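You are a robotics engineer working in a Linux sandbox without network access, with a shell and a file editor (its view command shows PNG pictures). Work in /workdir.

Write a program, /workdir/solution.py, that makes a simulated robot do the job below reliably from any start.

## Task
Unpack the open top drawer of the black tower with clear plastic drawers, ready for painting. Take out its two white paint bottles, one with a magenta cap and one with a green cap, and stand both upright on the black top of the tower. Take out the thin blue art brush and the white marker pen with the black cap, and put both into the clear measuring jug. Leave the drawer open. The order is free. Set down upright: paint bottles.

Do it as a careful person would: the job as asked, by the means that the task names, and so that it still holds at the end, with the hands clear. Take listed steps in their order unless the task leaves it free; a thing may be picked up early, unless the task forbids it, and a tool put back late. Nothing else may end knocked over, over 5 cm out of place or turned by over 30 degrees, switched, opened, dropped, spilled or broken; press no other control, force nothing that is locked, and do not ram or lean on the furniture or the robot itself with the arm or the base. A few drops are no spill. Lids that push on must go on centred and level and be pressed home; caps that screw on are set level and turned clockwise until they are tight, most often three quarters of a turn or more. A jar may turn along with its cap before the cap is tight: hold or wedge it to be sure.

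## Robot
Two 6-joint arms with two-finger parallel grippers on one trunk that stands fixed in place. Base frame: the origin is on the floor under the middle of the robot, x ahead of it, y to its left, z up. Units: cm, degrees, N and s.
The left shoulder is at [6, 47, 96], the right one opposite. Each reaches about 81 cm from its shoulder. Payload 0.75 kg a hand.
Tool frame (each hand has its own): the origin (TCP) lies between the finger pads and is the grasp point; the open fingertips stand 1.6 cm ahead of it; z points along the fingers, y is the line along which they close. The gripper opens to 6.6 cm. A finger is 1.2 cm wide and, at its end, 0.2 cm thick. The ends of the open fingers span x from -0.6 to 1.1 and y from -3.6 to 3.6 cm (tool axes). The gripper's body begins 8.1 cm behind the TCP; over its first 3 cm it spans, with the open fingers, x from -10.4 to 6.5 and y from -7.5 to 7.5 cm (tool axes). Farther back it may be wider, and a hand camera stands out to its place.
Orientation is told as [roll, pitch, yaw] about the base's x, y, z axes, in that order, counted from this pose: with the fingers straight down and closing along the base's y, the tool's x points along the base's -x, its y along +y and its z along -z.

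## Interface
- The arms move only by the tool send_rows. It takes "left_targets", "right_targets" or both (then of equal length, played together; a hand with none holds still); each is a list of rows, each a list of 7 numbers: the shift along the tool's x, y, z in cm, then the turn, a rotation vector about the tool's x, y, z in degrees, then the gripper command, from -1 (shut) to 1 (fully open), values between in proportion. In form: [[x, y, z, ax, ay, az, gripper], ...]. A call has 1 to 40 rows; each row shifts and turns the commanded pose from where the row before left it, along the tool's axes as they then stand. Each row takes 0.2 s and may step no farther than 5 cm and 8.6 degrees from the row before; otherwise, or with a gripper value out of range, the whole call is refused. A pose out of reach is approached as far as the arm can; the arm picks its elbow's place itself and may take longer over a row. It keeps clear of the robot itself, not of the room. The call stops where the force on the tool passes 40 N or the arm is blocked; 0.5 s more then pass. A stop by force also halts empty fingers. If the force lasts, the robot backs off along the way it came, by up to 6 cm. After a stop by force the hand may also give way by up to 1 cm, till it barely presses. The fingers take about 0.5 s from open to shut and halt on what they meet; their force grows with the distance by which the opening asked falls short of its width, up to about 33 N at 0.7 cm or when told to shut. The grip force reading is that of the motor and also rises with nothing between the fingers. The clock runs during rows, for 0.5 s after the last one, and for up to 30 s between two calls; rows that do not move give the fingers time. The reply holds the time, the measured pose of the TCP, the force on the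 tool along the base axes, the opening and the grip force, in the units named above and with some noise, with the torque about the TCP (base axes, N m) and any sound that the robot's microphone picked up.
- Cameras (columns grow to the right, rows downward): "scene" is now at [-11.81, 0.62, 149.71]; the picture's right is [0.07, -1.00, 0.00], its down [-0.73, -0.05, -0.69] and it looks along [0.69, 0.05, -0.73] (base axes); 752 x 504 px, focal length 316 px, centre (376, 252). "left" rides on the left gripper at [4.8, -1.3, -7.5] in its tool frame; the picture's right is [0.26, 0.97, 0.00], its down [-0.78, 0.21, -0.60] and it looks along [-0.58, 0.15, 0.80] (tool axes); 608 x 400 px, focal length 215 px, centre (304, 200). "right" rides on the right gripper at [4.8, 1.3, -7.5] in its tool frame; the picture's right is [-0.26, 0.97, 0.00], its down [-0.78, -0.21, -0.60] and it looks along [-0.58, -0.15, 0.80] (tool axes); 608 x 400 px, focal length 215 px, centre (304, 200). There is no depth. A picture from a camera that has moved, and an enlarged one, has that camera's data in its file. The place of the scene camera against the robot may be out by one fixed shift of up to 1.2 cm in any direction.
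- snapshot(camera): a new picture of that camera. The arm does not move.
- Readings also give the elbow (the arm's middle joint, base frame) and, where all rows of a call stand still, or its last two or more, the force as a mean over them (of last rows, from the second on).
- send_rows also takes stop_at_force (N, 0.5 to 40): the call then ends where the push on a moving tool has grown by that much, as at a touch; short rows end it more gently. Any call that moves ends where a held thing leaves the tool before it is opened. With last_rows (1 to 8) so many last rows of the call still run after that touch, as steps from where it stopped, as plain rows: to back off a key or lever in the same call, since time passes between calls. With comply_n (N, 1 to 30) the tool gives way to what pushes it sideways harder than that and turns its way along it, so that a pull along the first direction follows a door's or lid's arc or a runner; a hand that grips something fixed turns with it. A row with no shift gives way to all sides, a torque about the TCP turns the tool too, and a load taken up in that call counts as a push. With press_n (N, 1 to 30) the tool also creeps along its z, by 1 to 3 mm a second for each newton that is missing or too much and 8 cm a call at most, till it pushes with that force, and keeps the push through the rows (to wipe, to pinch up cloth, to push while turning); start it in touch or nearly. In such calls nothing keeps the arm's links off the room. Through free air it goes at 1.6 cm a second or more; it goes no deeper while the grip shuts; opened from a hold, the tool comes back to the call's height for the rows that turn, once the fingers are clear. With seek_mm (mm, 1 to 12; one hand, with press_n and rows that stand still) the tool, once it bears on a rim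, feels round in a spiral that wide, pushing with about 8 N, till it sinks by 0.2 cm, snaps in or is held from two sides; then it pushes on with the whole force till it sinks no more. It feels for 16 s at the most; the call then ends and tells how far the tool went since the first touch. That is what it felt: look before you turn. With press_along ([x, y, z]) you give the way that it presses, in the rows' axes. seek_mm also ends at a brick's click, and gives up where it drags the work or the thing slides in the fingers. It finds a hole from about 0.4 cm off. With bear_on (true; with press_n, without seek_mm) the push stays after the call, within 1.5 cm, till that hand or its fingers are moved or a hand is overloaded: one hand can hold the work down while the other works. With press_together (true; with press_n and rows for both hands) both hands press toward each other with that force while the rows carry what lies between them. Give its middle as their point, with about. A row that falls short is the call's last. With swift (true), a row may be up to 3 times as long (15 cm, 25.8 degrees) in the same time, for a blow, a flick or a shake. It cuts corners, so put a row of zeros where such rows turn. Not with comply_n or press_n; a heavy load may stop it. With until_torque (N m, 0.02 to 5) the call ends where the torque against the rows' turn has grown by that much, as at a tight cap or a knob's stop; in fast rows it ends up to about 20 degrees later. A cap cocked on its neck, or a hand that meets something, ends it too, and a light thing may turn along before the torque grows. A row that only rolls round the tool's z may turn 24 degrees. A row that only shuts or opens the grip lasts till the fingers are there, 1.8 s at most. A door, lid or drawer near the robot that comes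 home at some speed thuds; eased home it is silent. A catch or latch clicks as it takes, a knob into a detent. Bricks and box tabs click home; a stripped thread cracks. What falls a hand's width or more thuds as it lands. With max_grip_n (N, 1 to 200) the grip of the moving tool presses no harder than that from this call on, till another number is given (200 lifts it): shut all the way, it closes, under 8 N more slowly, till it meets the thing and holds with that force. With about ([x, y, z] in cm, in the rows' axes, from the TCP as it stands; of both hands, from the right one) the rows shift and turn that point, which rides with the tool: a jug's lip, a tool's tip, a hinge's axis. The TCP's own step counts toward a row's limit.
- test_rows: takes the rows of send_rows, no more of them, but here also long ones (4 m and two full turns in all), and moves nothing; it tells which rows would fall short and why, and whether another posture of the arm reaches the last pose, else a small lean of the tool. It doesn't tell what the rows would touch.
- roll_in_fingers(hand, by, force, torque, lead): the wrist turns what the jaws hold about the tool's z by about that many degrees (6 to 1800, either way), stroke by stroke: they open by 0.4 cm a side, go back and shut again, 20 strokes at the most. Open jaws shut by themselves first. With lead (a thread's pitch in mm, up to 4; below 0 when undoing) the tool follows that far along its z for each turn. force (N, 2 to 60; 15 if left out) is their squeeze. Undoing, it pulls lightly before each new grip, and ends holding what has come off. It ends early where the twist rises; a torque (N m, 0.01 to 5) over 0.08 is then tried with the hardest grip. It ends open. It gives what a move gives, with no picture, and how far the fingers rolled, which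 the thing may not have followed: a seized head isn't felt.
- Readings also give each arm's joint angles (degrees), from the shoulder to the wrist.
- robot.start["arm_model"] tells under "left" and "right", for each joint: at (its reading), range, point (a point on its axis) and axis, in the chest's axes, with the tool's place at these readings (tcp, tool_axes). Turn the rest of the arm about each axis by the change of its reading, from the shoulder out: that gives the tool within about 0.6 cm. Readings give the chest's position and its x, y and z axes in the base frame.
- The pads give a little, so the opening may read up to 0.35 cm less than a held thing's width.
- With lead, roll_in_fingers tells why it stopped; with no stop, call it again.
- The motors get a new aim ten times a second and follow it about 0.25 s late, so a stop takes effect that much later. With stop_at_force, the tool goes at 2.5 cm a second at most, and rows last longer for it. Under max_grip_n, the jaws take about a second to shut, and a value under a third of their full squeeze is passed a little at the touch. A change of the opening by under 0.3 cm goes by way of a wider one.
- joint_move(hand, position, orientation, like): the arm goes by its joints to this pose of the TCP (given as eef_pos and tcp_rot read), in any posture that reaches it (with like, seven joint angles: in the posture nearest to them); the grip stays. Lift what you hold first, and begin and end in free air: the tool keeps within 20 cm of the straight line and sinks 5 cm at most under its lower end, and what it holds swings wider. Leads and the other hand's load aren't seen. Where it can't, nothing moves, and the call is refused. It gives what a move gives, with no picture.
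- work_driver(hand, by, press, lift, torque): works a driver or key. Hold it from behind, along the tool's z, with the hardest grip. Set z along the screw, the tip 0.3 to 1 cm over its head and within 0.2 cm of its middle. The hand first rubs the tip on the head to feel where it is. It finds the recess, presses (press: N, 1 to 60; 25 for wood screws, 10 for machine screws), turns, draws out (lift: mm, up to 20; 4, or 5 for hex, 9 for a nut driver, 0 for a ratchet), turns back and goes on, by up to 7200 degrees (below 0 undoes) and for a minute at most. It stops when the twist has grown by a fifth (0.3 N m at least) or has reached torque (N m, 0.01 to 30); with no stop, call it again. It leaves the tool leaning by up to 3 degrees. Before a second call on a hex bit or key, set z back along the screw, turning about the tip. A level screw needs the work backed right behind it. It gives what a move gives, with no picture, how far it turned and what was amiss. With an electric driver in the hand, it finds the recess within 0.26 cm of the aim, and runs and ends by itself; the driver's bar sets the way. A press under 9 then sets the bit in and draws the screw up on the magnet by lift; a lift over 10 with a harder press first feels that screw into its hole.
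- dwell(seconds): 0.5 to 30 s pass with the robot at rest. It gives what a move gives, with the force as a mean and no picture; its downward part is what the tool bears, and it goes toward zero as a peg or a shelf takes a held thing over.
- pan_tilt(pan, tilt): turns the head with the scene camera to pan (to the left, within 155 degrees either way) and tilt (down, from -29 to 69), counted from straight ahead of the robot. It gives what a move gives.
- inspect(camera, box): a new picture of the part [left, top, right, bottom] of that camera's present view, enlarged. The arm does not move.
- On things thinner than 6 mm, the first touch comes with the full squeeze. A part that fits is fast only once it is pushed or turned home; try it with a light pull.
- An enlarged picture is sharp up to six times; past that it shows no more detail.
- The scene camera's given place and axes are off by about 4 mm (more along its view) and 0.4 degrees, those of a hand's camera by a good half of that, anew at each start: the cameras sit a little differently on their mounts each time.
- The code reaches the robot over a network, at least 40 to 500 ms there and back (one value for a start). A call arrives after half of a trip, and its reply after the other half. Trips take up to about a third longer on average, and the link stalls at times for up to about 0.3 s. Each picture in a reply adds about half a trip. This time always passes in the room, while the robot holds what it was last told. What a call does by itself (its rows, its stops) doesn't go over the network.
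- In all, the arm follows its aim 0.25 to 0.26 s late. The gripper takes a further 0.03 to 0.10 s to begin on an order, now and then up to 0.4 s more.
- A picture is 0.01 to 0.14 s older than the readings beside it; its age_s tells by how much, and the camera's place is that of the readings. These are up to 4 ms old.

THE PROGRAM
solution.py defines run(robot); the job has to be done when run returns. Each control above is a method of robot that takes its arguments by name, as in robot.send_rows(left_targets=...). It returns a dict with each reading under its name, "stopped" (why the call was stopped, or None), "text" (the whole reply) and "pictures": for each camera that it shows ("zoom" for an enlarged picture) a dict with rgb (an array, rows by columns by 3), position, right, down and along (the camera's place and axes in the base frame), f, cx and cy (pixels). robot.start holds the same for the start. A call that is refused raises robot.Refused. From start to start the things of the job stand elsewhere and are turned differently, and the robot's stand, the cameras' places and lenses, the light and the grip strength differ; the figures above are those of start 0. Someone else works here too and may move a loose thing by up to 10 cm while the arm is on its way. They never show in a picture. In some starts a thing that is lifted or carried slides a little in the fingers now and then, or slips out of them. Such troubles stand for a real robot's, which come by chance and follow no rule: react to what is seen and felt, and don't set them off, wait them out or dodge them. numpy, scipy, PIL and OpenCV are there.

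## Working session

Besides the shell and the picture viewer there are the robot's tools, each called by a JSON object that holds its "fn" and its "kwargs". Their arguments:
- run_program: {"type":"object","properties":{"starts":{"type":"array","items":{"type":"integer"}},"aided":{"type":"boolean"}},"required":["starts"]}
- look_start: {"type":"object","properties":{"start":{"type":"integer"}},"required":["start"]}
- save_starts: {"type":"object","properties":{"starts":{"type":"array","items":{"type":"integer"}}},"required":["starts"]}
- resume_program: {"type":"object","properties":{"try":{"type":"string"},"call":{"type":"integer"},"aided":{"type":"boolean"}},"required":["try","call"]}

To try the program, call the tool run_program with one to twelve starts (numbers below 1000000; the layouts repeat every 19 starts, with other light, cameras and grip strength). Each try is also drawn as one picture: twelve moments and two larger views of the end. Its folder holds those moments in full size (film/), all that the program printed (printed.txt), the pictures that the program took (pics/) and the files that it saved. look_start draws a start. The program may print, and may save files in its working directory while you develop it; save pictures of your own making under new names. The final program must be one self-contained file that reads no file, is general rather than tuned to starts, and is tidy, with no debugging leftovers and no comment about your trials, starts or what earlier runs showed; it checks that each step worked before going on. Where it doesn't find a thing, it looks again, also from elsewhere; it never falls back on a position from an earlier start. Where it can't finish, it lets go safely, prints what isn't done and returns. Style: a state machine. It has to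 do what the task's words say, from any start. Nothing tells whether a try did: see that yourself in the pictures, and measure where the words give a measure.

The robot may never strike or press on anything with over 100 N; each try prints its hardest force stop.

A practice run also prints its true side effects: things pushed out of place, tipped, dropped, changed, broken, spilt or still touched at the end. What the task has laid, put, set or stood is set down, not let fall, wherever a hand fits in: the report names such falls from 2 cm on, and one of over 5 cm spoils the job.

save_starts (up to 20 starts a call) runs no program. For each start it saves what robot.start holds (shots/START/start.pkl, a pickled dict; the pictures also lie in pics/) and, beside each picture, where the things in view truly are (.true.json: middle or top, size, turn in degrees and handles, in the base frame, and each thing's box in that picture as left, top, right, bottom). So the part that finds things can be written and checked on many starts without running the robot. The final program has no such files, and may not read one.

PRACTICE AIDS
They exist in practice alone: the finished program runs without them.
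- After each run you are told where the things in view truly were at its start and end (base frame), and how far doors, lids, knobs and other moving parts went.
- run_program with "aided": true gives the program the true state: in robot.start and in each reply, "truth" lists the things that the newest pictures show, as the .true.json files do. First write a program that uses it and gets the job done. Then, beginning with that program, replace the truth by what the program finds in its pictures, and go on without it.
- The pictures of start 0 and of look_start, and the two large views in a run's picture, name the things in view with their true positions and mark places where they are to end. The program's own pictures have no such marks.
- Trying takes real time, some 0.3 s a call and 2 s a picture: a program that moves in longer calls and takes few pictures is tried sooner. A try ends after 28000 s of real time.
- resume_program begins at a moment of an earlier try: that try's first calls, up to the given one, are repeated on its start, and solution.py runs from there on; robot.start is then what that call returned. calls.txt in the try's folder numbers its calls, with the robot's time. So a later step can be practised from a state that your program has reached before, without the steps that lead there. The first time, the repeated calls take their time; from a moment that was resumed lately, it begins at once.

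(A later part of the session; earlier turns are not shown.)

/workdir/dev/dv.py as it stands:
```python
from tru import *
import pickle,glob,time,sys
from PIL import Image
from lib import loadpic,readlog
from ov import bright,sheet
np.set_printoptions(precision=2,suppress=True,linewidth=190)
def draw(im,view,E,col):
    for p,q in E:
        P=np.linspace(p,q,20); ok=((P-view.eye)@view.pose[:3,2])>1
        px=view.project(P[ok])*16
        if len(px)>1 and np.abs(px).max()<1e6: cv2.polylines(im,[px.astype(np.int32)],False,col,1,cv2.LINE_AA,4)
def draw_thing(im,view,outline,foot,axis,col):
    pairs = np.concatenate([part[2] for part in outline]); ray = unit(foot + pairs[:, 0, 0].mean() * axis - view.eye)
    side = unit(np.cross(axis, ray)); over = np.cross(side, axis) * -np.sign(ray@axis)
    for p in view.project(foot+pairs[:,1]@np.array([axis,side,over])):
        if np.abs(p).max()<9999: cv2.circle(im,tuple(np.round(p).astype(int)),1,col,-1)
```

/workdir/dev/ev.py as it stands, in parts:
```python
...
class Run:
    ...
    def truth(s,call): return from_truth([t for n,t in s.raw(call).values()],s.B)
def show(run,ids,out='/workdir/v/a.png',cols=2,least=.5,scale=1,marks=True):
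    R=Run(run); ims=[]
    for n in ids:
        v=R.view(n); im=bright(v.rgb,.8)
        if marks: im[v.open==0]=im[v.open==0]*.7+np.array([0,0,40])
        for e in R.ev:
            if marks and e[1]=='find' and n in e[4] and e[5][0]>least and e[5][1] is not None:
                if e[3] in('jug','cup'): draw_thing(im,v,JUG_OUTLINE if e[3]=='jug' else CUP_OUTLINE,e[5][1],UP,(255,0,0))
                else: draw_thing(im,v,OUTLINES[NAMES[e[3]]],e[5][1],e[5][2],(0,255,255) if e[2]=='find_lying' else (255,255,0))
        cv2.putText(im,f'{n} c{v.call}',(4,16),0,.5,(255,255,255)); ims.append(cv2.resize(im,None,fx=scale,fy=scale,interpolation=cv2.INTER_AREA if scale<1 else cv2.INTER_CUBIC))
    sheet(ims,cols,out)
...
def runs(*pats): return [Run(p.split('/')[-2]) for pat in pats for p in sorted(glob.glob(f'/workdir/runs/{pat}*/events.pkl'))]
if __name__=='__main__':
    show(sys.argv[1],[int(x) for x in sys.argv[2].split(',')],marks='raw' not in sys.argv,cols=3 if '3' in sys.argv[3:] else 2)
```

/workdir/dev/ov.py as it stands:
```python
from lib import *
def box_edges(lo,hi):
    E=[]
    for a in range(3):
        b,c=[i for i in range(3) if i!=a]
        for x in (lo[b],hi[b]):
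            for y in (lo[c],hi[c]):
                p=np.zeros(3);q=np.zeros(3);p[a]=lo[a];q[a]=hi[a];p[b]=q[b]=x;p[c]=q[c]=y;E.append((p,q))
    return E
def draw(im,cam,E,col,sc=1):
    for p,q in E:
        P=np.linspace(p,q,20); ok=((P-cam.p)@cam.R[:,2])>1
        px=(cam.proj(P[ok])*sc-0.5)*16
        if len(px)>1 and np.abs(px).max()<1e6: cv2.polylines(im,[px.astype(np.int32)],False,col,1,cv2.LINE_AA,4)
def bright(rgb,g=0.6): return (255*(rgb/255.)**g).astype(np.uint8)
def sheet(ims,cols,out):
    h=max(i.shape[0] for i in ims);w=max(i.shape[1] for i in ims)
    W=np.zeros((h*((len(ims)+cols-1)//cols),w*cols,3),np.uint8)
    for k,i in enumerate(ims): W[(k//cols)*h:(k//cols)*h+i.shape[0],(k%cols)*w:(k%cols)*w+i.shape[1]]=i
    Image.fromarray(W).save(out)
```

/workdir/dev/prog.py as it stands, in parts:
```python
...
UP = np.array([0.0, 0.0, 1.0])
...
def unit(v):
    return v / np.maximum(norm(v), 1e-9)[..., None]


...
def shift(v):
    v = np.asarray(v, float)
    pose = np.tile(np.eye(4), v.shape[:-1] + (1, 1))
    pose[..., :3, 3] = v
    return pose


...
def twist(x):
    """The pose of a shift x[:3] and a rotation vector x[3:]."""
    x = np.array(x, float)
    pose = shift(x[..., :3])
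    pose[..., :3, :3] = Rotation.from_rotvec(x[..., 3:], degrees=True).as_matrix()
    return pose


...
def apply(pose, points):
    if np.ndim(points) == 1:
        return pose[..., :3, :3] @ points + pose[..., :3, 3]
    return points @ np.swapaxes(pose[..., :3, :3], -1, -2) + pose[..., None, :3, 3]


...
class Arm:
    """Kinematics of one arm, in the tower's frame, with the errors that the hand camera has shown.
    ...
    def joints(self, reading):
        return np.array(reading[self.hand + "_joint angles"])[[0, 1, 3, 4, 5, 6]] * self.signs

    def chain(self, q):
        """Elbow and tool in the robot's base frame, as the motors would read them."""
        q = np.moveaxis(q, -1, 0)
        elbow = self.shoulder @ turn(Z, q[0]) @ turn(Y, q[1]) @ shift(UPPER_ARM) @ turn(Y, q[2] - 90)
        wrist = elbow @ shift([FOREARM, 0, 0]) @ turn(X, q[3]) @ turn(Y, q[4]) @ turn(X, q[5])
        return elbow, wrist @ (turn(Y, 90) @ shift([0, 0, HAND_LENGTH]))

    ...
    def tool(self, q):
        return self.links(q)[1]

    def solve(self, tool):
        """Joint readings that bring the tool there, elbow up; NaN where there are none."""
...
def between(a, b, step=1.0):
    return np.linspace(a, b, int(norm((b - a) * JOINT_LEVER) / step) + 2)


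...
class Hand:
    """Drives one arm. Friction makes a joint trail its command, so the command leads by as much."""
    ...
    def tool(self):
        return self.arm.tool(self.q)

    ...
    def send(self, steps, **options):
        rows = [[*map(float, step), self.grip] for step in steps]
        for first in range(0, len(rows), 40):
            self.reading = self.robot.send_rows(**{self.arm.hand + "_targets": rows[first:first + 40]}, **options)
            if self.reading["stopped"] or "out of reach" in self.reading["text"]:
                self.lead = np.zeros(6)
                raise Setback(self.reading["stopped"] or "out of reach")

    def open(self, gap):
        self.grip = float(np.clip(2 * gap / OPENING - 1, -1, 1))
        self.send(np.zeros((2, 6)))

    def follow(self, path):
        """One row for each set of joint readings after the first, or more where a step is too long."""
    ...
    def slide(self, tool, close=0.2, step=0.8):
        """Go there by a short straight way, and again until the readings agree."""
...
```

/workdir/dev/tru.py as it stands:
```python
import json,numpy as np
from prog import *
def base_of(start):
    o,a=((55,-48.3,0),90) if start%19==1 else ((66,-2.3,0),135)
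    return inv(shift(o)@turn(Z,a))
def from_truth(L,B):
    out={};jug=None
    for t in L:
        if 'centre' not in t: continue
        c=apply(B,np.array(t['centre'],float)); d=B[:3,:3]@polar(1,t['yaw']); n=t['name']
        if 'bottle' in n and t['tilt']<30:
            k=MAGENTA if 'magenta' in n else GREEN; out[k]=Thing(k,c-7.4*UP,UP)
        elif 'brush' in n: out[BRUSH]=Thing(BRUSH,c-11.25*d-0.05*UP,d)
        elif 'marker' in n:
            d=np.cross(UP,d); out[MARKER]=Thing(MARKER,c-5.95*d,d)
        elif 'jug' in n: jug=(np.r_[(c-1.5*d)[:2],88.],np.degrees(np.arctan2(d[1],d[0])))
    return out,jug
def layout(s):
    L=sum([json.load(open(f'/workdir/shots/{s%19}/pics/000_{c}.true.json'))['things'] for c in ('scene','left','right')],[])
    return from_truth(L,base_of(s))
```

```bash
cd /workdir/dev; cat > t_drawer.py <<'E'
"when the drawer moved: between which calls, with the states in between"
from ev import *
np.set_printoptions(precision=1,suppress=True,linewidth=170)
for R in runs(*sys.argv[1:]):
    last=(0,28.0); st=[(e[0],e[2],e[3]) for e in R.ev if e[1]=='state']; out=[]
    for n,_,_,r in R.log:
        for t in r.get('truth') or []:
            if t['name']=="tower's top drawer" and 'now' in t:
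                if abs(t['now']-last[1])>.07:
                    names=[]; p=0
                    for m,a,b in st:
                        if m>last[0] and p<n: names.append(a+(':'+b[:3] if b and a=='take' else ''))
                        p=m
                    out.append('%+.2f calls %d-%d %s'%(t['now']-last[1],last[0],n,' '.join(names)))
                last=(n,t['now'])
    print(R.run); [print('   ',o) for o in out]
E
python3 t_drawer.py 012 013
```

```text
012_start10
    -0.40 calls 105-106 take:art
012_start11
    -0.08 calls 98-99 take:art
    -0.15 calls 101-102 take:art
    -0.10 calls 102-103 take:art
    +0.65 calls 103-104 take:art
    +0.23 calls 104-105 take:art
    -0.07 calls 126-127 take:art
012_start12
    -0.11 calls 105-106 take:art
012_start13
    -0.08 calls 96-97 take:art
    -0.09 calls 100-101 take:art
012_start14
    -0.12 calls 97-98 take:art
012_start15
    -0.10 calls 98-99 take:art
012_start16
    -0.11 calls 109-110 take:art
    -0.11 calls 112-113 take:art
012_start17
    -0.16 calls 108-109 take:art
012_start20
    +0.47 calls 111-112 take:mar
012_start7
    -0.31 calls 97-98 take:art
012_start8
012_start9
    -0.86 calls 101-102 take:art
013_start16
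013_start18
    -0.13 calls 113-114 take:art
    -0.16 calls 116-117 take:art
    -0.14 calls 129-130 take:art
    -0.13 calls 132-133 take:art
013_start21
    -0.22 calls 98-99 take:art
    -0.28 calls 100-101 take:art
013_start26
    -0.19 calls 98-99 take:art
    -0.66 calls 100-101 take:art
    -0.22 calls 112-113 take:art
    -0.69 calls 114-115 take:art
013_start30
    +0.87 calls 103-104 take:art
    +0.25 calls 104-105 take:art
013_start31
    -0.20 calls 100-101 take:art
    -0.16 calls 103-104 take:art
    -0.13 calls 105-106 take:art
013_start32
    -0.12 calls 97-98 take:art
013_start33
    -0.26 calls 97-98 take:art
    -0.12 calls 99-100 take:art
    -0.14 calls 100-101 take:art
    -0.07 calls 101-102 take:art
013_start35
    -0.24 calls 96-97 take:art
013_start36
    -0.13 calls 159-160 take:art
    -0.20 calls 161-162 take:art
    -0.27 calls 176-177 take:art
    -0.88 calls 178-179 take:art
    +0.47 calls 179-180 take:art
    +0.11 calls 180-181 take:art
    -0.17 calls 191-192 take:art
013_start39
    +0.08 calls 109-110 take:mar
    +0.79 calls 134-135 take:mar
013_start45
    -0.19 calls 97-98 take:art
    -0.83 calls 99-100 take:art
```

```bash
cd /workdir/dev; cat > lg2.py <<'E'
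from ev import *
np.set_printoptions(precision=2,suppress=True,linewidth=200)
R=Run(sys.argv[1]); a,b=int(sys.argv[2]),int(sys.argv[3]); h='right' if R.start%19==1 else 'left'
st=[e for e in R.ev if e[1]=='state' and e[0]>=a][0]; arm=Arm(h,st[10]); arm.errors=st[9]
for n,name,k,r in R.log:
    if a<=n<=b and name=='send_rows':
        rows=np.array(k[h+'_targets']); q=arm.joints(r); t=arm.tool(q); g=r[h+'_grip_width']
        tips=apply(t,np.array([[x,y*(g/2+.2),1.6] for x in(-.2,.5) for y in (-1,1)]))
        d=[x['now'] for x in r.get('truth') or [] if x['name']=="tower's top drawer"]
        print(n,'t%.0f'%r['time_s'],len(rows),'P' if 'press_n' in k else ' ','g%.2f'%rows[-1,6],'tcp',t[:3,3],'z',t[:3,2],'y',t[:3,1],'tip',tips[tips[:,2].argmin()],'q',q.round(1),'F',(st[10][:3,:3]@np.array(r[h+'_force'])).round(0),'w',g,d,(r['stopped'] or '')[:20])
E
python3 lg2.py 013_start45 93 104; echo; python3 lg2.py 013_start26 94 103; echo;  python3 lg2.py 013_start30 95 108; grep -A8 "best_grasp" ../runs/013_start30/trace.txt | tail -70 | head -40 | cut -c1-200
```

```text
93 t267 2   g0.30 tcp [ 44.87  -7.2  107.15] z [-0.22  0.24 -0.94] y [-0.26 -0.95 -0.18] tip [ 44.37  -9.16 105.08] q [-10.2  -3.2  93.4 -18.7  87.3  48.8] F [-3. -1.  2.] w 4.31 [28.03] 
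94 t272 17   g0.30 tcp [31.89 -5.66 74.  ] z [-0.37  0.28 -0.88] y [-0.66 -0.75  0.04] tip [33.18 -3.75 72.26] q [-18.8  39.8 101.6 -46.7  34.9 106.2] F [7. 4. 6.] w 4.31 [28.03] 
96 t275 7   g0.30 tcp [30.86 -5.34 71.02] z [-0.37  0.28 -0.89] y [-0.67 -0.74  0.04] tip [32.16 -3.44 69.27] q [-19.9  45.1  98.4 -48.8  32.9 108.3] F [11.  4.  7.] w 4.31 [28.03] 
97 t276 5   g0.30 tcp [29.92 -4.78 69.43] z [-0.38  0.28 -0.88] y [-0.66 -0.75  0.05] tip [31.2  -2.89 67.67] q [-21.   48.1  96.4 -51.3  31.5 110. ] F [12.  5.  8.] w 4.31 [28.03] 
98 t278 6 P g0.30 tcp [29.56 -4.87 68.42] z [-0.39  0.28 -0.88] y [-0.66 -0.75  0.06] tip [30.83 -2.95 66.64] q [-21.   50.   95.2 -53.2  30.9 111.9] F [17.  5. 17.] w 4.36 [27.84] 
99 t280 6 P g0.30 tcp [29.54 -4.87 68.43] z [-0.39  0.28 -0.88] y [-0.66 -0.75  0.06] tip [30.82 -2.95 66.65] q [-21.   50.   95.2 -53.3  30.9 112. ] F [12.  3. 15.] w 4.36 [27.78] 
100 t282 2   g-1.00 tcp [29.36 -4.37 68.32] z [-0.39  0.28 -0.88] y [-0.66 -0.74  0.06] tip [29.37 -3.87 66.65] q [-21.6  50.2  95.1 -53.7  30.8 112. ] F [ 9.  7. 12.] w 0.54 [26.95] 
101 t284 7   g-1.00 tcp [29.66 -4.81 70.42] z [-0.38  0.27 -0.88] y [-0.67 -0.74  0.06] tip [29.68 -4.33 68.75] q [-21.1  46.8  96.5 -50.2  32.  108.9] F [-13.  -5. -11.] w 0.54 [26.95] 
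102 t285 3   g-1.00 tcp [29.49 -4.44 71.31] z [-0.38  0.28 -0.88] y [-0.66 -0.75  0.05] tip [29.51 -3.94 69.64] q [-21.5  45.6  96.7 -49.3  32.8 106.7] F [-10.  -4. -11.] w 0.54 [26.95] 
103 t293 30   g-1.00 tcp [ 21.07  -2.59 102.74] z [-0.56 -0.26 -0.79] y [-0.45  0.89  0.02] tip [ 20.53  -3.36 101.35] q [-39.   19.8  77.1  16.2  48.1 151.3] F [-4. -0. -5.] w 0.54 [26.95] 

94 t298 2   g0.30 tcp [ 43.47   1.   111.75] z [-0.15  0.04 -0.99] y [-0.1  -0.99 -0.02] tip [ 43.49  -1.34 110.04] q [-31.9  -7.1  87.4  -3.9  91.8  17.9] F [-1. -1.  2.] w 4.31 [28.03] 
95 t304 20   g0.30 tcp [31.66 -5.72 73.9 ] z [-0.37  0.29 -0.89] y [-0.65 -0.76  0.03] tip [32.95 -3.77 72.19] q [-18.7  40.5 101.1 -47.3  35.1 105.7] F [10.  6.  7.] w 4.31 [28.03] 
97 t308 7   g0.30 tcp [30.8  -5.31 71.02] z [-0.37  0.29 -0.88] y [-0.67 -0.74  0.04] tip [32.1  -3.4  69.29] q [-19.6  45.5  98.5 -50.6  33.2 109.9] F [13.  5.  9.] w 4.31 [28.03] 
98 t310 5   g0.30 tcp [29.87 -4.79 69.27] z [-0.37  0.28 -0.88] y [-0.67 -0.74  0.04] tip [31.17 -2.89 67.52] q [-20.9  48.7  96.2 -51.9  31.6 110.4] F [13.  4.  8.] w 4.31 [28.03] 
99 t312 6 P g0.30 tcp [29.59 -4.83 68.59] z [-0.38  0.28 -0.88] y [-0.67 -0.74  0.05] tip [30.9  -2.9  66.83] q [-20.9  50.   95.4 -53.5  31.2 112. ] F [12.  3. 14.] w 4.38 [27.84] 
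100 t314 6 P g0.30 tcp [29.59 -4.83 68.59] z [-0.38  0.28 -0.88] y [-0.67 -0.74  0.05] tip [30.9  -2.9  66.83] q [-20.9  50.   95.4 -53.5  31.2 112. ] F [11.  3. 12.] w 4.38 [27.81] 
101 t316 2   g-1.00 tcp [29.46 -4.53 68.51] z [-0.38  0.29 -0.88] y [-0.67 -0.74  0.05] tip [29.48 -4.05 66.85] q [-21.3  50.2  95.1 -53.2  31.3 111.9] F [5. 2. 8.] w 0.5 [27.15] 
102 t318 7   g-1.00 tcp [29.66 -4.72 70.83] z [-0.37  0.29 -0.88] y [-0.67 -0.74  0.04] tip [29.69 -4.24 69.16] q [-21.   46.6  96.4 -49.7  33.  108.1] F [-13.  -6. -13.] w 0.5 [27.15] 
103 t323 30   g-1.00 tcp [29.04 -3.61 76.38] z [-0.3   0.3  -0.91] y [-0.91 -0.39  0.17] tip [28.91 -3.48 74.71] q [-22.9  40.3  93.3 -36.   42.3 116.6] F [-5. -2.  4.] w 0.02 [27.15] stopped in row 8 (le

95 t293 7   g0.10 tcp [ 20.16 -10.11  71.01] z [-0.45  0.02 -0.89] y [-0.83 -0.39  0.41] tip [21.27 -9.77 68.67] q [-23.8  56.3  72.1 -22.3  30.7 110.4] F [15.  5.  8.] w 3.6 [28.02] 
96 t295 6   g0.10 tcp [19.   -9.54 69.71] z [-0.45  0.03 -0.89] y [-0.83 -0.37  0.41] tip [20.11 -9.21 67.38] q [-24.6  59.7  67.8 -22.3  31.6 110.2] F [20.  7.  7.] w 3.6 [28.02] 
97 t296 2   g0.10 tcp [18.99 -9.76 69.73] z [-0.45  0.02 -0.89] y [-0.83 -0.38  0.41] tip [20.09 -9.44 67.39] q [-24.5  59.7  67.8 -21.9  31.3 109.9] F [-11.  -4.  -8.] w 3.6 [28.02] 
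98 t298 6 P g0.10 tcp [ 18.52 -10.18  69.9 ] z [-0.47  0.01 -0.88] y [-0.82 -0.37  0.43] tip [19.57 -9.87 67.53] q [-24.3  60.   67.2 -22.5  30.3 110.7] F [16.  6.  9.] w 3.6 [28.02] 
99 t299 2   g-0.48 tcp [ 18.4  -10.36  69.99] z [-0.47  0.01 -0.88] y [-0.82 -0.38  0.43] tip [ 18.68 -10.41  68.02] q [-24.3  60.1  66.8 -21.7  30.3 109.8] F [17.  7.  7.] w 1.72 [28.02] 
100 t301 6 P g-0.48 tcp [ 18.17 -10.36  68.96] z [-0.48  0.01 -0.88] y [-0.81 -0.38  0.44] tip [ 18.4  -10.42  67.  ] q [-24.3  61.7  66.  -23.2  29.  111.3] F [17.  7. 13.] w 1.67 [28.02] 
101 t302 2   g-0.68 tcp [ 18.2  -10.29  68.78] z [-0.48  0.01 -0.88] y [-0.82 -0.37  0.44] tip [ 18.19 -10.48  66.96] q [-24.4  61.9  65.9 -22.8  29.  111.2] F [17.  7. 10.] w 1.06 [28.01] 
102 t304 6 P g-0.68 tcp [ 18.08 -10.35  68.84] z [-0.48  0.01 -0.88] y [-0.82 -0.37  0.45] tip [ 18.06 -10.54  67.02] q [-24.4  62.   65.6 -22.7  29.  111.1] F [17.  6. 11.] w 1.06 [28.01] 
103 t306 2   g-1.00 tcp [ 18.25 -10.29  68.28] z [-0.48  0.01 -0.88] y [-0.82 -0.37  0.44] tip [ 17.81 -10.66  66.69] q [-24.3  62.6  65.5 -23.4  29.  111.7] F [11.  5.  7.] w 0.0 [28.01] 
104 t307 2   g0.10 tcp [ 17.93 -10.93  68.94] z [-0.49 -0.   -0.87] y [-0.81 -0.38  0.46] tip [ 18.88 -10.65  66.57] q [-23.9  62.2  65.2 -23.4  28.6 111.6] F [ 1. -1.  7.] w 3.49 [28.88] 
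105 t311 16   g0.10 tcp [ 20.72 -10.24  73.47] z [-0.46  0.02 -0.89] y [-0.82 -0.38  0.42] tip [21.78 -9.92 71.11] q [-23.4  52.   75.9 -23.2  30.3 111.9] F [-17.  -6. -11.] w 3.6 [29.13] 
106 t312 3   g0.10 tcp [ 20.37 -10.65  74.46] z [-0.48  0.   -0.88] y [-0.81 -0.37  0.45] tip [ 21.38 -10.36  72.07] q [-23.2  51.1  75.9 -23.2  29.9 112.3] F [ -7.  -1. -14.] w 3.6 [29.13] 
107 t320 26   g0.10 tcp [ 44.43  -2.43 108.74] z [-0.21  0.12 -0.97] y [-0.15 -0.98 -0.09] tip [ 44.26  -4.27 106.89] q [-20.8  -8.   94.4 -12.7  87.   37.5] F [-4. -1. -5.] w 3.6 [29.13] 
108 t321 2   g1.00 tcp [ 44.52  -2.46 108.83] z [-0.21  0.12 -0.97] y [-0.15 -0.98 -0.09] tip [ 44.15  -5.76 106.84] q [-20.7  -8.   94.2 -12.7  87.4  37.2] F [-2. -1. -6.] w 6.59 [29.13] 
--
[91]    best_grasp [ 0.   15.5  78.    0.81  0.86  2.73] cost 16.0
[91]    best_detour [ 1.    2.   72.76  0.12 -0.77  2.75] cost 13.6
[93]    end approach tcp [20.88 -9.99 73.8 ] q [-23.6  51.6  75.6 -21.3  32.3 109.5] gap 3.6 front 47.2 cpu 16.8
[93] == take_aim art brush
[94]    calibrate 6.2 [ 0.07 -0.14  0.02  0.04  0.06 -0.1 ]
[94]    find_near art bru [26] 0.92 [ 21.42 -16.22  66.92] [-0.41  0.91  0.  ]
[94]    find_lying art bru 66.5 [26] 0.91 [ 21.35 -16.04  66.95] [-0.42  0.91  0.  ]
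[94]    end take_aim tcp [ 21.01 -10.    73.71] q [-23.6  51.6  75.6 -21.3  32.3 109.5] gap 3.6 front 47.2 cpu 0.5
[94] == take art brush
--
[110]    best_grasp [ 0.   13.   46.    0.96  0.54  3.31] cost inf
[110]    best_detour [ 0.   14.68 87.85  0.57  0.46  2.1 ] cost inf
[110]    end approach tcp [ 44.47  -2.44 108.82] q [-20.7  -8.   94.2 -12.7  87.4  37.2] gap 6.59 front 48.2 cpu 15.0
[110] PRINT approach: no grasp with room for the hand
[110] == recover art brush
[110]    end recover tcp [ 44.47  -2.44 108.82] q [-20.7  -8.   94.2 -12.7  87.4  37.2] gap 6.59 front 48.2 cpu 0.0
[110] == survey art brush
[112]    calibrate 26.1 [-0.06  0.02 -0.01  0.02 -0.02  0.  ]
[113]    find_jug jug [29, 30] 0.85 [10.02  9.9  88.  ] [np.int64(216), np.int64(262), np.int64(164)]
--
[113]    best_grasp [ 0.   13.   46.    0.09 -0.68  2.29] cost inf
[113]    best_detour [ 0.   17.31 86.76  0.44  0.42  1.51] cost inf
[113]    end approach tcp [ 43.95  -1.26 108.6 ] q [-23.7  -7.5  93.9 -11.2  87.5  32.9] gap 6.59 front 48.2 cpu 15.0
[113] PRINT approach: no grasp with room for the hand
[113] == recover art brush
[113]    end recover tcp [ 43.95  -1.26 108.6 ] q [-23.7  -7.5  93.9 -11.2  87.5  32.9] gap 6.59 front 48.2 cpu 0.0
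[113] == survey art brush
[115]    calibrate 25.3 [-0.05  0.    0.02 -0.    0.06  0.01]
[116]    find_jug jug [31, 32] 0.84 [10.29  9.96 88.  ] [np.int64(202), np.int64(342), np.int64(232)]
--
[116]    best_grasp [ 0.   13.   46.    0.75  0.04  3.25] cost inf
[116]    best_detour [ 0.   13.21 74.02  0.86  0.44  1.77] cost inf
[116]    end approach tcp [ 45.44  -2.83 106.97] q [-18.8 -10.2 100.2 -13.7  83.3  41.7] gap 6.59 front 48.2 cpu 15.9
[116] PRINT approach: no grasp with room for the hand
[116] == recover art brush
[116]    end recover tcp [ 45.44  -2.83 106.97] q [-18.8 -10.2 100.2 -13.7  83.3  41.7] gap 6.59 front 48.2 cpu 0.0
[116] == survey art brush
[118]    calibrate 25.1 [-0.04  0.    0.03  0.08  0.07  0.05]
[119]    find_jug jug [33, 34] 0.84 [10.31  9.95 88.  ] [np.int64(200), np.int64(260), np.int64(340)]
```

```bash
cd /workdir/dev; python3 - <<'E'
from ev import *
R=Run('013_start45')
for n,name,k,r in R.log:
    if n in (97,98,99,100):
        print(n,{a:b for a,b in k.items() if 'targets' not in a}); print('\n'.join(l for l in r['text'].split('\n') if not l.startswith('right') and 'truth' not in l)[:1200]); print()
E
sed -n 60,80p lib.py; cat t_force.py | head -40; head -5 ../runs/013_start45/calls.txt; sed -n 96,102p ../runs/013_start45/calls.txt | cut -c1-200
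```

```text
97 {}
time_s: 276.5
left_eef_pos: [48.17, 22.11, 69.5]
left_tcp_rot: [3.0, -27.8, -88.0]
left_force: [-12.4, 5.3, 8.1]
left_ft_torque: [-0.1, 0.35, -0.26]
left_grip_width: 4.31
left_grasp_force: 0.1
left_joint angles: [21.0, 48.1, 0.0, 96.4, 51.3, 31.5, -110.0]
left_elbow: [30.44, 37.45, 111.65]
left joints allow a turn about the tool's z of: [60.0, -280.0]
chest position: [-0.0, -0.01, 96.01]
chest axes: [[1.0, 0.0, 0.0], [0.0, 1.0, 0.0], [0.0, 0.0, 1.0]]
head pan, tilt: [7.6, 45.0]

98 {'press_n': 4, 'press_along': [0.4704402555913749, -0.052678290135202414, 0.8808580837271989]}
time_s: 278.4
left_eef_pos: [48.45, 21.9, 68.49]
left_tcp_rot: [3.3, -28.2, -88.0]
left_force: [-15.0, 8.5, 16.6]
left_mean force: [-12.59, 6.17, 10.92]
left_ft_torque: [0.03, 0.43, -0.26]
left_grip_width: 4.36
left_grasp_force: 1.5
left_joint angles: [21.0, 50.0, 0.0, 95.2, 53.2, 30.9, -111.9]
left_elbow: [31.19, 37.54, 110.76]
left joints allow a turn about the tool's z of: [60.0, -290.0]
chest position: [-0.02, -0.01, 96.01]
chest axes: [[1.0, 0.0, 0.0002], [0.0, 1.0, 0.0], [-0.0002, 0.0, 1.0]]
head pan, tilt: [7.6, 45.0]

99 {'press_n': 4, 'press_along': [0.476738709978427, -0.05787421507685581, 0.877137832747706]}
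time_s: 280.2
left_eef_pos: [48.48, 21.87, 68.49]
left_tcp_rot: [3.3, -28.2, -88.1]
left_force: [-10.7, 6.2, 14.8]
left_mean force: [-8.6, 4.82, 12.3]
left_ft_torque: [-0.06, 0.58, -0.28]
left_grip_width: 4.36
left_grasp_force: 1.5
left_joint angles: [21.0, 50.0, 0.0, 95.2, 53.3, 30.9, -112.0]
left_elbow: [31.19, 37.54, 110.76]
left joints allow a turn about the tool's z of: [60.0, -290.0]
chest position: [-0.02, -0.01, 96.01]
chest axes: [[1.0, 0.0, 0.0002], [0.0, 1.0, 0.0], [-0.0002, 0.0, 1.0]]
head pan, tilt: [7.6, 45.0]

100 {}
time_s: 281.5
left_eef_pos: [48.25, 21.39, 68.41]
left_tcp_rot: [3.2, -28.4, -88.3]
left_force: [-11.5, 1.6, 12.0]
left_mean force: [-10.91, 2.84, 13.15]
left_ft_torque: [-0.22, 0.43, -0.14]
left_grip_width: 0.54
left_grasp_force: 26.1
left_joint angles: [21.6, 50.2, 0.0, 95.1, 53.7, 30.8, -112.0]
left_elbow: [30.87, 37.12, 110.47]
left joints allow a turn about the tool's z of: [60.0, -290.0]
chest position: [-0.01, -0.02, 96.01]
chest axes: [[1.0, 0.0, 0.0002], [0.0, 1.0, 0.0001], [-0.0002, -0.0001, 1.0]]
head pan, tilt: [7.6, 45.0]

    def __init__(s,robot):
        s._r=robot; s.start=robot.start; s.Refused=robot.Refused; s._f=open('log.pkl','wb'); s._n=0; s._dump('start',{},robot.start)
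    def _dump(s,n,k,r):
        r={a:b for a,b in r.items() if a!='pictures'}
        pickle.dump((s._n,n,k,r),s._f); s._f.flush()
    def __getattr__(s,n):
        def f(**k):
            s._n+=1
            r=getattr(s._r,n)(**k); s._dump(n,k,r); return r
        return f
def readlog(run):
    out=[];f=open(f'/workdir/runs/{run}/log.pkl','rb')
    while True:
        try: out.append(pickle.load(f))
        except EOFError: return out
def frame(z,yhint):
    z=np.array(z,float);z/=np.linalg.norm(z);y=np.array(yhint,float);y-=z*(y@z);y/=np.linalg.norm(y);return np.stack([np.cross(y,z),y,z],1)
def grasp_R(az,tilt,roll=0):
    """fingers lean from straight down by tilt toward azimuth az"""
    return Rz(az)@Ry(-tilt)@R0@Rz(roll)
from ev import *
D=[]
for run in sorted(glob.glob('/workdir/runs/*/events.pkl')):
    R=Run(run.split('/')[-2]); h='right' if R.start%19==1 else 'left'; arm=Arm(h,R.B)
    for n,name,k,r in R.log:
        if name=='send_rows':
            q=arm.joints(r); w=arm.chain(q)[1]; reach=norm(w[:3,3]-20*w[:3,2]-arm.shoulder[:3,3])
            J=np.array([np.r_[(arm.chain(q+d)[1][:3,3]-w[:3,3])/100,np.radians(Rotation.from_matrix(arm.chain(q+d)[1][:3,:3]@w[:3,:3].T).as_rotvec(degrees=True))] for d in .01*np.eye(6)])/np.radians(.01)
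            tau=J@np.r_[r[h+'_force'],r[h+'_ft_torque']]
            D.append([reach,norm(np.array(r[h+'_force'])),R.start,*tau,q[4],norm(w[:3,3]-np.array(r[h+'_eef_pos']))])
D=np.array(D)
for a in (40,46,50,52,54,55,56,57,58,59):
    m=(D[:,0]>=a)&(D[:,0]<a+(1 if a>=54 else 2 if a>=50 else 5)); print(a,m.sum(),np.percentile(D[m,1],[50,90,100]) if m.any() else '')
for s in np.unique(D[:,2]):
    m=D[:,2]==s; print(s,np.percentile(D[m,3:9],10,axis=0),np.percentile(D[m,3:9],90,axis=0))
print(np.percentile(D[:,-1],[50,90,100]))
R=Run('009_start2')
for n,name,k,r in R.log:
    if name=='send_rows' and (22<=n<=30 or 83<=n<=97): print(n,np.array(k['left_targets'])[:,:3].sum(0).round(2),r['left_eef_pos'],r['left_joint angles'],r['left_force'])
1 7.5 s inspect
2 13.5 s send_rows
3 13.7 s snapshot
4 24.1 s send_rows
5 24.2 s snapshot
96 274.8 s send_rows
97 276.5 s send_rows
98 278.4 s send_rows
99 280.2 s send_rows
100 281.5 s send_rows
101 283.6 s send_rows
102 284.9 s send_rows
```

```bash
cd /workdir/dev; cat > t_stiff.py <<'E'
"joint torque (from the force reading) against command minus reading, up to the first press"
from ev import *
np.set_printoptions(precision=2,suppress=True,linewidth=200)
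def torque(arm,q,r,h):
    w=arm.chain(q)[1]; d=arm.chain(q+.01*np.eye(6))[1]
    J=np.c_[(d[:,:3,3]-w[:3,3])/100,np.radians(Rotation.from_matrix(d[:,:3,:3]@w[:3,:3].T).as_rotvec(degrees=True))]/np.radians(.01)
    return J@np.r_[r.get(h+'_mean force',r[h+'_force']),r[h+'_ft_torque']]
if __name__=='__main__':
  A=[]
  for R in runs(*sys.argv[1:]):
    h='right' if R.start%19==1 else 'left'; arm=Arm(h,np.eye(4)); arm.placed=lambda e:np.eye(4)
    cmd=arm.chain(arm.joints(R.log[0][3]))[1]; D=[]
    for n,name,k,r in R.log[1:]:
        if name!='send_rows': continue
        if 'press_n' in k or r['stopped']: break
        for row in k[h+'_targets']: cmd=cmd@twist(row[:6])
        q=arm.joints(r)
        if r[h+'_grip_width']<3.3: continue
        D.append(np.r_[arm.solve(cmd)-q,torque(arm,q,r,h)])
    D=np.array(D); A.append(D)
    print(R.start,len(D),'slope',np.array([np.polyfit(D[:,i],D[:,6+i],1)[0] for i in range(6)]),'zero',np.array([np.polyfit(D[:,6+i],D[:,i],1)[1] for i in range(6)]),'lo',D[:,:6].min(0),'hi',D[:,:6].max(0))
  import matplotlib; matplotlib.use('Agg'); import matplotlib.pyplot as plt
  f,ax=plt.subplots(2,3,figsize=(13,7))
  for D in A:
    for i in range(6): ax.flat[i].plot(D[:,i],D[:,6+i],'.')
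  plt.tight_layout(); plt.savefig('/workdir/v/a.png',dpi=80)
E
python3 t_stiff.py 013
```

```text
16 11 slope [ 1.31 -1.58 -4.18  0.74 -1.22 -0.03] zero [ 0.01 -0.01 -0.1   0.07 -0.1   0.22] lo [-0.64 -0.97 -1.12 -0.63 -0.25 -0.82] hi [0.85 0.72 0.47 0.74 0.14 0.69]
18 9 slope [-0.17 -1.01 -4.07  0.05  4.1   0.02] zero [-1.42  0.12 -0.14  0.84 -0.16 -0.98] lo [-7.43 -1.3  -0.85 -0.16 -0.44 -3.85] hi [0.09 0.85 0.62 5.72 0.13 1.09]
21 9 slope [ 1.02 -2.4  -4.45  0.34  2.11 -0.04] zero [-0.02 -0.36  0.   -0.07 -0.01  0.13] lo [-0.4  -1.33 -0.81 -0.82 -0.36 -0.63] hi [0.6  0.51 0.68 0.48 0.41 0.84]
26 10 slope [-0.39 -2.43 -5.05  0.21  0.56  0.03] zero [-1.    0.07 -0.03  0.41 -0.21 -0.74] lo [-3.93 -0.81 -0.94 -0.48 -0.55 -2.01] hi [0.1  0.59 0.7  2.68 0.4  0.5 ]
30 9 slope [ 1.4  -1.65 -4.14  0.77  2.24 -0.01] zero [ 0.08 -0.17  0.17 -0.07 -0.38  0.27] lo [-0.47 -1.27 -0.78 -0.57 -0.79 -0.72] hi [ 0.47  0.56  0.97  0.63 -0.06  1.05]
31 9 slope [ 1.25 -2.05 -4.74  0.14  1.31 -0.07] zero [-0.18 -0.27 -0.35  0.18 -0.05  0.14] lo [-0.76 -1.13 -1.03 -0.52 -0.4  -0.6 ] hi [0.16 0.69 0.62 0.74 0.54 1.07]
32 9 slope [-0.35 -1.49 -3.8   0.2   1.47 -0.02] zero [-1.22  0.07 -0.34  0.64 -0.22 -0.4 ] lo [-4.13 -1.18 -1.19 -0.06 -0.68 -2.31] hi [0.16 0.85 0.4  3.02 0.23 0.43]
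33 11 slope [ 0.33 -1.32 -6.    1.57  2.25 -0.04] zero [ 0.3  -0.29  0.01 -0.2  -0.39  0.19] lo [-0.39 -1.28 -0.69 -0.92 -0.9  -0.52] hi [0.99 0.71 0.85 0.51 0.15 0.8 ]
35 10 slope [-0.34 -0.91 -5.37 -0.1   2.3  -0.  ] zero [-1.71 -0.04 -0.18  1.04 -0.43 -0.48] lo [-6.12 -1.41 -0.63 -0.22 -0.95 -3.24] hi [-0.    0.57  0.77  4.41  0.01  0.34]
36 11 slope [-0.28 -1.08 -4.41  0.11  4.83  0.01] zero [-0.83  0.22 -0.38  0.49 -0.16 -0.58] lo [-4.38 -0.79 -1.45 -0.27 -0.42 -2.46] hi [0.36 1.07 0.28 2.96 0.32 0.27]
39 10 slope [-0.32  0.03 -5.72 -0.16  8.71 -0.05] zero [-0.11 -0.61  0.22  0.08 -0.21  0.13] lo [-0.72 -2.47 -0.58 -0.32 -0.48 -0.36] hi [0.41 0.47 1.06 0.53 0.15 0.82]
45 9 slope [-0.09 -2.22 -4.92  0.03  1.97  0.02] zero [-0.83  0.   -0.31  0.66 -0.2  -0.64] lo [-4.46 -0.77 -1.01 -0.   -0.65 -2.23] hi [0.12 0.72 0.49 3.1  0.28 0.26]Traceback (most recent call last):
  File "/workdir/dev/t_stiff.py", line 22, in <module>
    import matplotlib; matplotlib.use('Agg'); import matplotlib.pyplot as plt
    ^^^^^^^^^^^^^^^^^
ModuleNotFoundError: No module named 'matplotlib'
```

```bash
cd /workdir/dev; cat > /tmp/x.py <<'E'
import sys; sys.path.insert(0,'/workdir/dev')
from t_stiff import *
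for R in runs(*sys.argv[1:]):
    h='right' if R.start%19==1 else 'left'; arm=Arm(h,np.eye(4)); arm.placed=lambda e:np.eye(4)
    cmd=arm.chain(arm.joints(R.log[0][3]))[1]
    for n,name,k,r in R.log[1:]:
        if name!='send_rows': continue
        if 'press_n' in k or r['stopped']: break
        for row in k[h+'_targets']: cmd=cmd@twist(row[:6])
        q=arm.joints(r); w=arm.chain(q)[1]
        print(n,len(k[h+'_targets']),'q',q.round(0),'d',arm.solve(cmd)-q,'xyz',(cmd-w)[:3,3],'tau',torque(arm,q,r,h),r[h+'_joint angles'][2])
E
python3 /tmp/x.py 013_start18 013_start16
```

```text
2 14 q [-30.  -5.  90.  -6.  88.  22.] d [-0.01 -1.3   0.47  0.01 -0.21 -0.03] xyz [-0.32  0.18  0.55] tau [-0.03 -0.51 -5.18 -0.24 -3.07 -0.02] 0.0
4 37 q [  15.    4.   77.  -49.   85. -134.] d [-0.44 -0.04 -0.74  0.62  0.13 -0.61] xyz [ 0.   -0.19  0.29] tau [-2.59  1.05  4.84  1.34  3.29  0.08] 0.0
6 40 q [ -7. -35.  86. -17.  91.  98.] d [-2.27  0.04 -0.68  1.75 -0.04 -0.76] xyz [-0.17 -0.3   0.28] tau [ 0.94  0.81 -0.68  0.61 -0.76 -0.01] 0.0
7 11 q [-17. -44.  84.  -7.  92. 151.] d [-7.43  0.35 -0.85  5.72  0.07 -3.85] xyz [-0.12 -0.25  0.29] tau [ 0.41  1.51  1.07  0.44  0.13 -0.04] 0.0
9 27 q [-11.  -6.  99. -21.  82.  51.] d [-0.17  0.61  0.62  0.21 -0.44 -0.47] xyz [ 0.01 -0.03 -0.73] tau [-0.36 -2.31 -2.54 -0.55 -0.07  0.08] 0.0
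12 2 q [-11.  -6. 100. -21.  82.  51.] d [-0.17  0.51  0.32  0.31 -0.34 -0.47] xyz [ 0.06 -0.01 -0.51] tau [-0.22 -1.35 -0.77 -0.13  0.55  0.07] 0.0
13 16 q [-18.  31. 114. -92.  55. 142.] d [-0.05  0.51  0.53 -0.05 -0.31  0.58] xyz [-0.34  0.13 -0.68] tau [ 1.32 -2.84 -2.72 -0.98  0.45  0.03] 0.0
15 8 q [-21.  35. 113. -98.  54. 146.] d [ 0.09  0.85 -0.32 -0.16 -0.09  1.09] xyz [ 0.1   0.06 -0.55] tau [-1.29 -1.77  2.25  1.08  1.99  0.06] 0.0
16 8 q [ -24.   40.  110. -101.   53.  149.] d [-0.05  0.79 -0.42 -0.08 -0.01  0.77] xyz [ 0.02 -0.05 -0.48] tau [-1.87 -1.9   2.59  1.23  2.24  0.06] 0.0
17 2 q [ -24.   40.  110. -101.   53.  149.] d [-0.05  0.49 -0.22  0.02 -0.11  0.17] xyz [-0.02 -0.01 -0.35] tau [-1.19 -1.72  1.88  0.75  1.51  0.02] 0.0
18 7 q [-24.  36. 110. -98.  52. 145.] d [-0.02 -2.04  0.43 -0.04  0.04  0.24] xyz [ 0.16 -0.09  1.53] tau [ 2.01  4.73 -1.11 -0.63 -2.78 -0.04] 0.0
19 14 q [-21.  16.  91. -70.  55.  94.] d [-0.28 -1.99 -0.56 -0.2  -0.6  -0.18] xyz [-0.13 -0.12  2.23] tau [ 0.72  5.79  4.01  1.5  -0.11 -0.04] 0.0
22 13 q [-23.  32.  66. -56.  31.  64.] d [-0.33 -0.11 -0.69  0.62 -0.56 -0.79] xyz [ 0.09 -0.24  0.67] tau [-1.66  1.02  5.12  0.68  3.24 -0.03] 0.0
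25 3 q [-23.  33.  65. -52.  31.  61.] d [-0.3   0.03 -0.63  0.08  0.07  0.07] xyz [-0.06 -0.36  0.45] tau [-1.72  1.    5.15  0.56  2.96 -0.07] 0.0
2 12 q [-35.  -9.  91.  -2.  90.  15.] d [-0.13 -0.93  0.14  0.15 -0.2  -0.09] xyz [-0.19  0.11  0.47] tau [-0.28 -0.69 -4.67 -0.2  -2.52 -0.01] 0.0
4 40 q [  14.    4.   74.  -48.   86. -139.] d [-0.64  0.39 -1.12  0.74 -0.2  -0.82] xyz [ 0.29 -0.23  0.21] tau [-2.57  0.72  4.09  0.87  3.43  0.04] 0.0
5 1 q [  14.    4.   73.  -48.   86. -140.] d [-0.64  0.39 -0.92  0.74 -0.2  -0.62] xyz [ 0.27 -0.23  0.09] tau [-2.29  0.34  3.9   0.89  3.36  0.06] 0.0
7 40 q [-38.  -8.  87.   2.  92.  13.] d [-0.33 -0.97 -0.34  0.32  0.11  0.3 ] xyz [-0.24  0.08  0.77] tau [ 0.22  1.63  0.04  0.06 -0.98 -0.02] 0.0
8 37 q [-86. -17.  74.  42.  96. 150.] d [ 0.85 -0.78 -0.4  -0.63 -0.25  0.69] xyz [0.21 0.54 0.53] tau [-0.09  2.2   1.5  -0.66 -0.21  0.01] 0.0
10 40 q [-28. -11.  97.  -8.  84.  23.] d [-0.23  0.62  0.2   0.22 -0.07 -0.54] xyz [ 0.05 -0.1  -0.49] tau [ 0.08 -1.52 -1.57  0.02  0.11  0.05] 0.0
11 1 q [-28. -11.  97.  -8.  84.  23.] d [-0.23  0.62  0.2   0.22 -0.07 -0.44] xyz [ 0.05 -0.1  -0.49] tau [-0.31 -1.36 -1.01 -0.13  0.23  0.06] 0.0
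14 2 q [-28. -10.  97.  -8.  84.  23.] d [-0.13  0.52  0.1   0.02 -0.07 -0.14] xyz [ 0.06 -0.11 -0.36] tau [-0.04 -0.65  0.2  -0.08  0.59  0.02] 0.0
15 22 q [-21.  45.  99. -88.  79. 140.] d [ 0.28  0.72  0.47 -0.12 -0.07  0.32] xyz [-0.13  0.28 -0.72] tau [ 0.38 -2.14 -1.28 -0.66  0.8  -0.02] 0.0
17 8 q [-24.  50.  96. -91.  77. 142.] d [-0.08  0.47 -0.06 -0.22 -0.23  0.66] xyz [-0.02 -0.04 -0.39] tau [-2.05 -2.17  1.71  1.13  2.84  0.03] 0.0
18 7 q [-28.  52.  94. -95.  75. 144.] d [-0.02  0.56 -0.11 -0.02  0.14  0.64] xyz [-0.12  0.03 -0.38] tau [-2.43 -2.02  1.83  1.23  2.87  0.01] 0.0
19 2 q [-28.  53.  94. -95.  75. 144.] d [ 0.08  0.36  0.19 -0.02  0.04  0.54] xyz [-0.11  0.13 -0.35] tau [-1.8  -2.43  1.65  1.11  2.15 -0.05] 0.0
20 6 q [-28.  48.  96. -94.  75. 141.] d [ 0.01 -2.11  0.49 -0.11  0.09  0.1 ] xyz [ 0.19 -0.09  1.62] tau [ 3.19  5.19 -0.97 -0.76 -3.69  0.  ] 0.0
21 14 q [-27.  25.  88. -85.  73. 104.] d [-0.1  -2.29 -0.36 -0.53 -0.01 -0.29] xyz [-0.33  0.05  2.39] tau [ 0.76  5.45  3.05  1.88 -0.84  0.1 ] 0.0
24 12 q [ -40.   26.   83. -109.   27.  111.] d [-0.08 -0.18  0.67 -0.65  0.33  0.39] xyz [-0.26  0.02 -0.19] tau [ 0.45 -2.   -1.64 -0.2   0.37  0.08] 0.0
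27 4 q [ -40.   27.   85. -113.   28.  115.] d [ 0.01 -0.08  0.76 -1.09  1.04  1.  ] xyz [-0.33  0.   -0.17] tau [ 0.48 -2.03 -1.93 -0.24 -0.16  0.12] 0.0
```

```bash
cd /workdir; cat > solution.py <<'E'
import sys
sys.path.insert(0,'/workdir/dev')
import numpy as np, prog
from dv import base_of
np.set_printoptions(precision=2,suppress=True,linewidth=200)
def run(robot):
    arm=prog.Arm('left',base_of(45)); h=prog.Hand(robot,arm); h.grip=0.3
    def say(x):
        r=h.reading; print(x,arm.base[:3,:3]@np.array(r['left_eef_pos']),h.q,np.array(r.get('left_mean force',r['left_force'])),r['left_grip_width'],[t['now'] for t in r.get('truth',[]) if t['name']=="tower's top drawer"])
    say('start')
    for i in range(10):
        h.send([np.r_[0.3*h.tool[2,:3],0,0,0],np.zeros(6),np.zeros(6)]); say(0.3*(i+1))
E
```

```text
(no output)
```

{"fn": "resume_program", "kwargs": {"try": "013_start45", "call": 99, "aided": true}}

```text
start 45: the program ran to its end; ended at 291 s after 10 calls; force stops 0; side effects: none; picture: runs/014_start45/film.png
truly, at the start (base frame, cm): magenta paint bottle middle [42.1, 2.3, 73.9], turned 123.0 degrees; sea green paint bottle middle [54.4, 30.8, 73.9], turned 19.0 degrees; art brush middle [48.4, 18.0, 67.0], turned -87.0 degrees; measuring jug middle [56.7, 1.9, 95.2], turned 161.0 degrees; marker pen middle [34.7, 20.5, 67.5], turned 135.0 degrees
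truly, at the end (base frame, cm): magenta paint bottle middle [66.0, 13.6, 95.4], turned 159.0 degrees; sea green paint bottle middle [46.0, -2.3, 95.4], turned -66.0 degrees; art brush middle [48.6, 17.9, 67.0], turned -87.0 degrees; measuring jug middle [56.7, 1.9, 95.2], turned 161.0 degrees; marker pen middle [59.8, 0.1, 95.1], turned 30.0 degrees; tower's top drawer middle [45.7, 17.9, 72.9], slid to 27.82 (shut 0.0, open 30.4); marker cap middle [57.9, 1.5, 90.6], turned 30.0 degrees; tower's second drawer middle [65.4, -1.8, 51.2], slid to 0.0 (shut 0.0, open 30.4); lid middle [66.0, 13.6, 102.2], turned 159.0 degrees; lid middle [46.0, -2.3, 102.2], turned -66.0 degrees; spare paper cup middle [79.2, -1.4, 91.6], turned 135.0 degrees; spare paper cup middle [71.4, -9.2, 91.6], turned -85.0 degrees
truly, parts that move: tower's top drawer slides from 0 (shut) to 304 (open) mm: 280 at the start, 278 to 280.2 on the way, 278.2 at the end; tower's second drawer slides from 0 (shut) to 304 (open) mm: 0 at the start, 0 to 0 on the way, 0 at the end
start [-18.77 -49.75  68.48] [-21.   50.1  95.  -52.6  31.2 111.2] [-10.83   4.98  12.04] 4.38 [27.82]
0.3 [-18.87 -49.77  68.49] [-21.   50.1  95.  -53.1  31.1 111.9] [-2.1   1.55  6.  ] 4.29 [27.8]
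0.6 [-18.87 -49.78  68.48] [-21.   50.1  95.  -52.9  31.1 111.3] [1.35 0.68 4.28] 4.3 [27.8]
0.8999999999999999 [-18.84 -49.77  68.48] [-21.1  50.1  95.  -52.6  31.  110.8] [ 7.1  -2.92 -1.64] 4.26 [27.81]
1.2 [-18.77 -49.77  68.5 ] [-21.1  50.   95.  -52.1  31.  110.5] [12.75 -5.39 -6.53] 4.25 [27.81]
1.5 [-18.55 -49.7   68.49] [-21.1  49.8  95.4 -51.7  31.  110.2] [12.93 -5.51 -9.44] 4.26 [27.82]
1.7999999999999998 [-18.39 -49.66  68.48] [-21.1  49.7  95.5 -51.2  31.2 109.9] [ 13.01  -5.42 -11.45] 4.31 [27.82]
2.1 [-18.28 -49.6   68.6 ] [-21.1  49.4  95.8 -50.8  31.3 109.6] [ 12.47  -5.03 -12.61] 4.32 [27.82]
2.4 [-18.26 -49.6   68.93] [-21.1  48.9  96.  -50.4  31.5 109.2] [ 12.55  -5.12 -12.32] 4.32 [27.82]
2.6999999999999997 [-18.26 -49.6   69.16] [-21.1  48.6  96.1 -50.   31.7 108.6] [ 10.61  -4.3  -11.98] 4.32 [27.82]
3.0 [-18.26 -49.62  69.56] [-21.1  47.9  96.4 -49.7  31.9 108.3] [ 12.55  -5.42 -12.48] 4.32 [27.82]
```

```bash
cd /workdir; python3 - <<'E'
s=open('solution.py').read()
s=s[:s.index("    for i in range(10)")]+'''    h.send([np.r_[0.75*h.tool[2,:3],0,0,0],np.zeros(6),np.zeros(6)]); say('eased')
    h.open(0); say('shut')
    h.slide(prog.shift(3*prog.UP)@h.tool,.8); say('lifted')
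'''
s=s.replace("arm.base[:3,:3]@np.array(r['left_eef_pos'])","h.tool[:3,3]")
open('solution.py','w').write(s)
E
```

```text
(no output)
```

{"fn": "resume_program", "kwargs": {"try": "013_start45", "call": 99, "aided": true}}

```text
start 45: the program ran to its end; ended at 283 s after 3 calls; force stops 0; side effects: brush is still touched; picture: runs/015_start45/film.png
truly, at the start (base frame, cm): magenta paint bottle middle [42.1, 2.3, 73.9], turned 123.0 degrees; sea green paint bottle middle [54.4, 30.8, 73.9], turned 19.0 degrees; art brush middle [48.4, 18.0, 67.0], turned -87.0 degrees; measuring jug middle [56.7, 1.9, 95.2], turned 161.0 degrees; marker pen middle [34.7, 20.5, 67.5], turned 135.0 degrees
truly, at the end (base frame, cm): magenta paint bottle middle [66.0, 13.6, 95.4], turned 159.0 degrees; sea green paint bottle middle [46.0, -2.3, 95.4], turned -66.0 degrees; art brush middle [48.7, 18.0, 70.0], turned -87.0 degrees; measuring jug middle [56.7, 1.9, 95.2], turned 161.0 degrees; marker pen middle [59.8, 0.1, 95.1], turned 30.0 degrees; tower's top drawer middle [45.7, 17.9, 72.9], slid to 27.78 (shut 0.0, open 30.4); marker cap middle [57.9, 1.5, 90.6], turned 30.0 degrees; tower's second drawer middle [65.4, -1.8, 51.2], slid to 0.0 (shut 0.0, open 30.4); lid middle [66.0, 13.6, 102.2], turned 159.0 degrees; lid middle [46.0, -2.3, 102.2], turned -66.0 degrees; spare paper cup middle [79.2, -1.4, 91.6], turned 135.0 degrees; spare paper cup middle [71.4, -9.2, 91.6], turned -85.0 degrees
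truly, parts that move: tower's top drawer slides from 0 (shut) to 304 (open) mm: 278.2 at the start, 277.8 to 278.2 on the way, 277.8 at the end; tower's second drawer slides from 0 (shut) to 304 (open) mm: 0 at the start, 0 to 0 on the way, 0 at the end
start [29.52 -4.69 68.44] [-21.   50.1  95.  -52.6  31.2 111.2] [-10.83   4.98  12.04] 4.38 [27.82]
eased [29.52 -4.66 68.45] [-21.   50.1  95.  -52.7  31.3 111.2] [ 8.38 -2.78  0.24] 4.31 [27.81]
shut [29.54 -4.7  68.39] [-21.   50.1  95.2 -53.1  30.9 111.8] [ 5.28 -2.21 -0.57] 0.53 [27.78]
lifted [29.61 -4.78 71.45] [-21.   45.3  97.1 -49.2  32.4 107.5] [ 13.   -5.9 -11.6] 0.53 [27.78]
```

```bash
cd /workdir; cat > solution.py <<'E'
import sys
sys.path.insert(0,'/workdir/dev')
import numpy as np, prog
from prog import *
from dv import base_of
np.set_printoptions(precision=2,suppress=True,linewidth=200)
def run(robot):
    arm=prog.Arm('left',base_of(45)); h=prog.Hand(robot,arm); h.grip=0.3
    def dr(): return ([t['now'] for t in h.reading.get('truth',[]) if t['name']=="tower's top drawer"]+[np.nan])[0]
    h.lead=np.array([-.1,.4,-.2,-.1,-.3,0]); home=h.tool
    for press,bias in ((4,0),(3,0),(2,0),(1,0),(3,.3),(3,.6),(2,.3),(4,.5)):
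      for rep in range(2):
        h.slide(shift((1.+.2*rep)*UP)@home,.5); h.follow(between(h.q,arm.solve(shift(.2*rep*UP)@home),.8)); d0=dr(); p0=h.tool[:3,3]
        h.follow(np.array([h.q,arm.solve(shift(-.3*UP)@h.tool)])); zs=[h.tool[2,3]]
        inward=unit((apply(arm.base,arm.shoulder[:3,3])-p0)*[1,1,0])
        for i in range(8):
            h.send(np.zeros((6,6)),press_n=press,press_along=[float(x) for x in unit(bias*inward-UP)@h.tool[:3,:3]]); zs.append(h.tool[2,3])
            if zs[-2]-zs[-1]<.12: break
        F=h.reading['left_force'][2]; h.lead=np.zeros(6)
        h.send([np.r_[np.clip(F/17,.4,.85)*h.tool[2,:3],0,0,0],np.zeros(6)])
        print(press,bias,'z',np.array(zs),'F',F,h.reading['left_force'][2],'moved',h.tool[:3,3]-p0,'drawer %.2f'%(dr()-d0))
E
```

```text
(no output)
```

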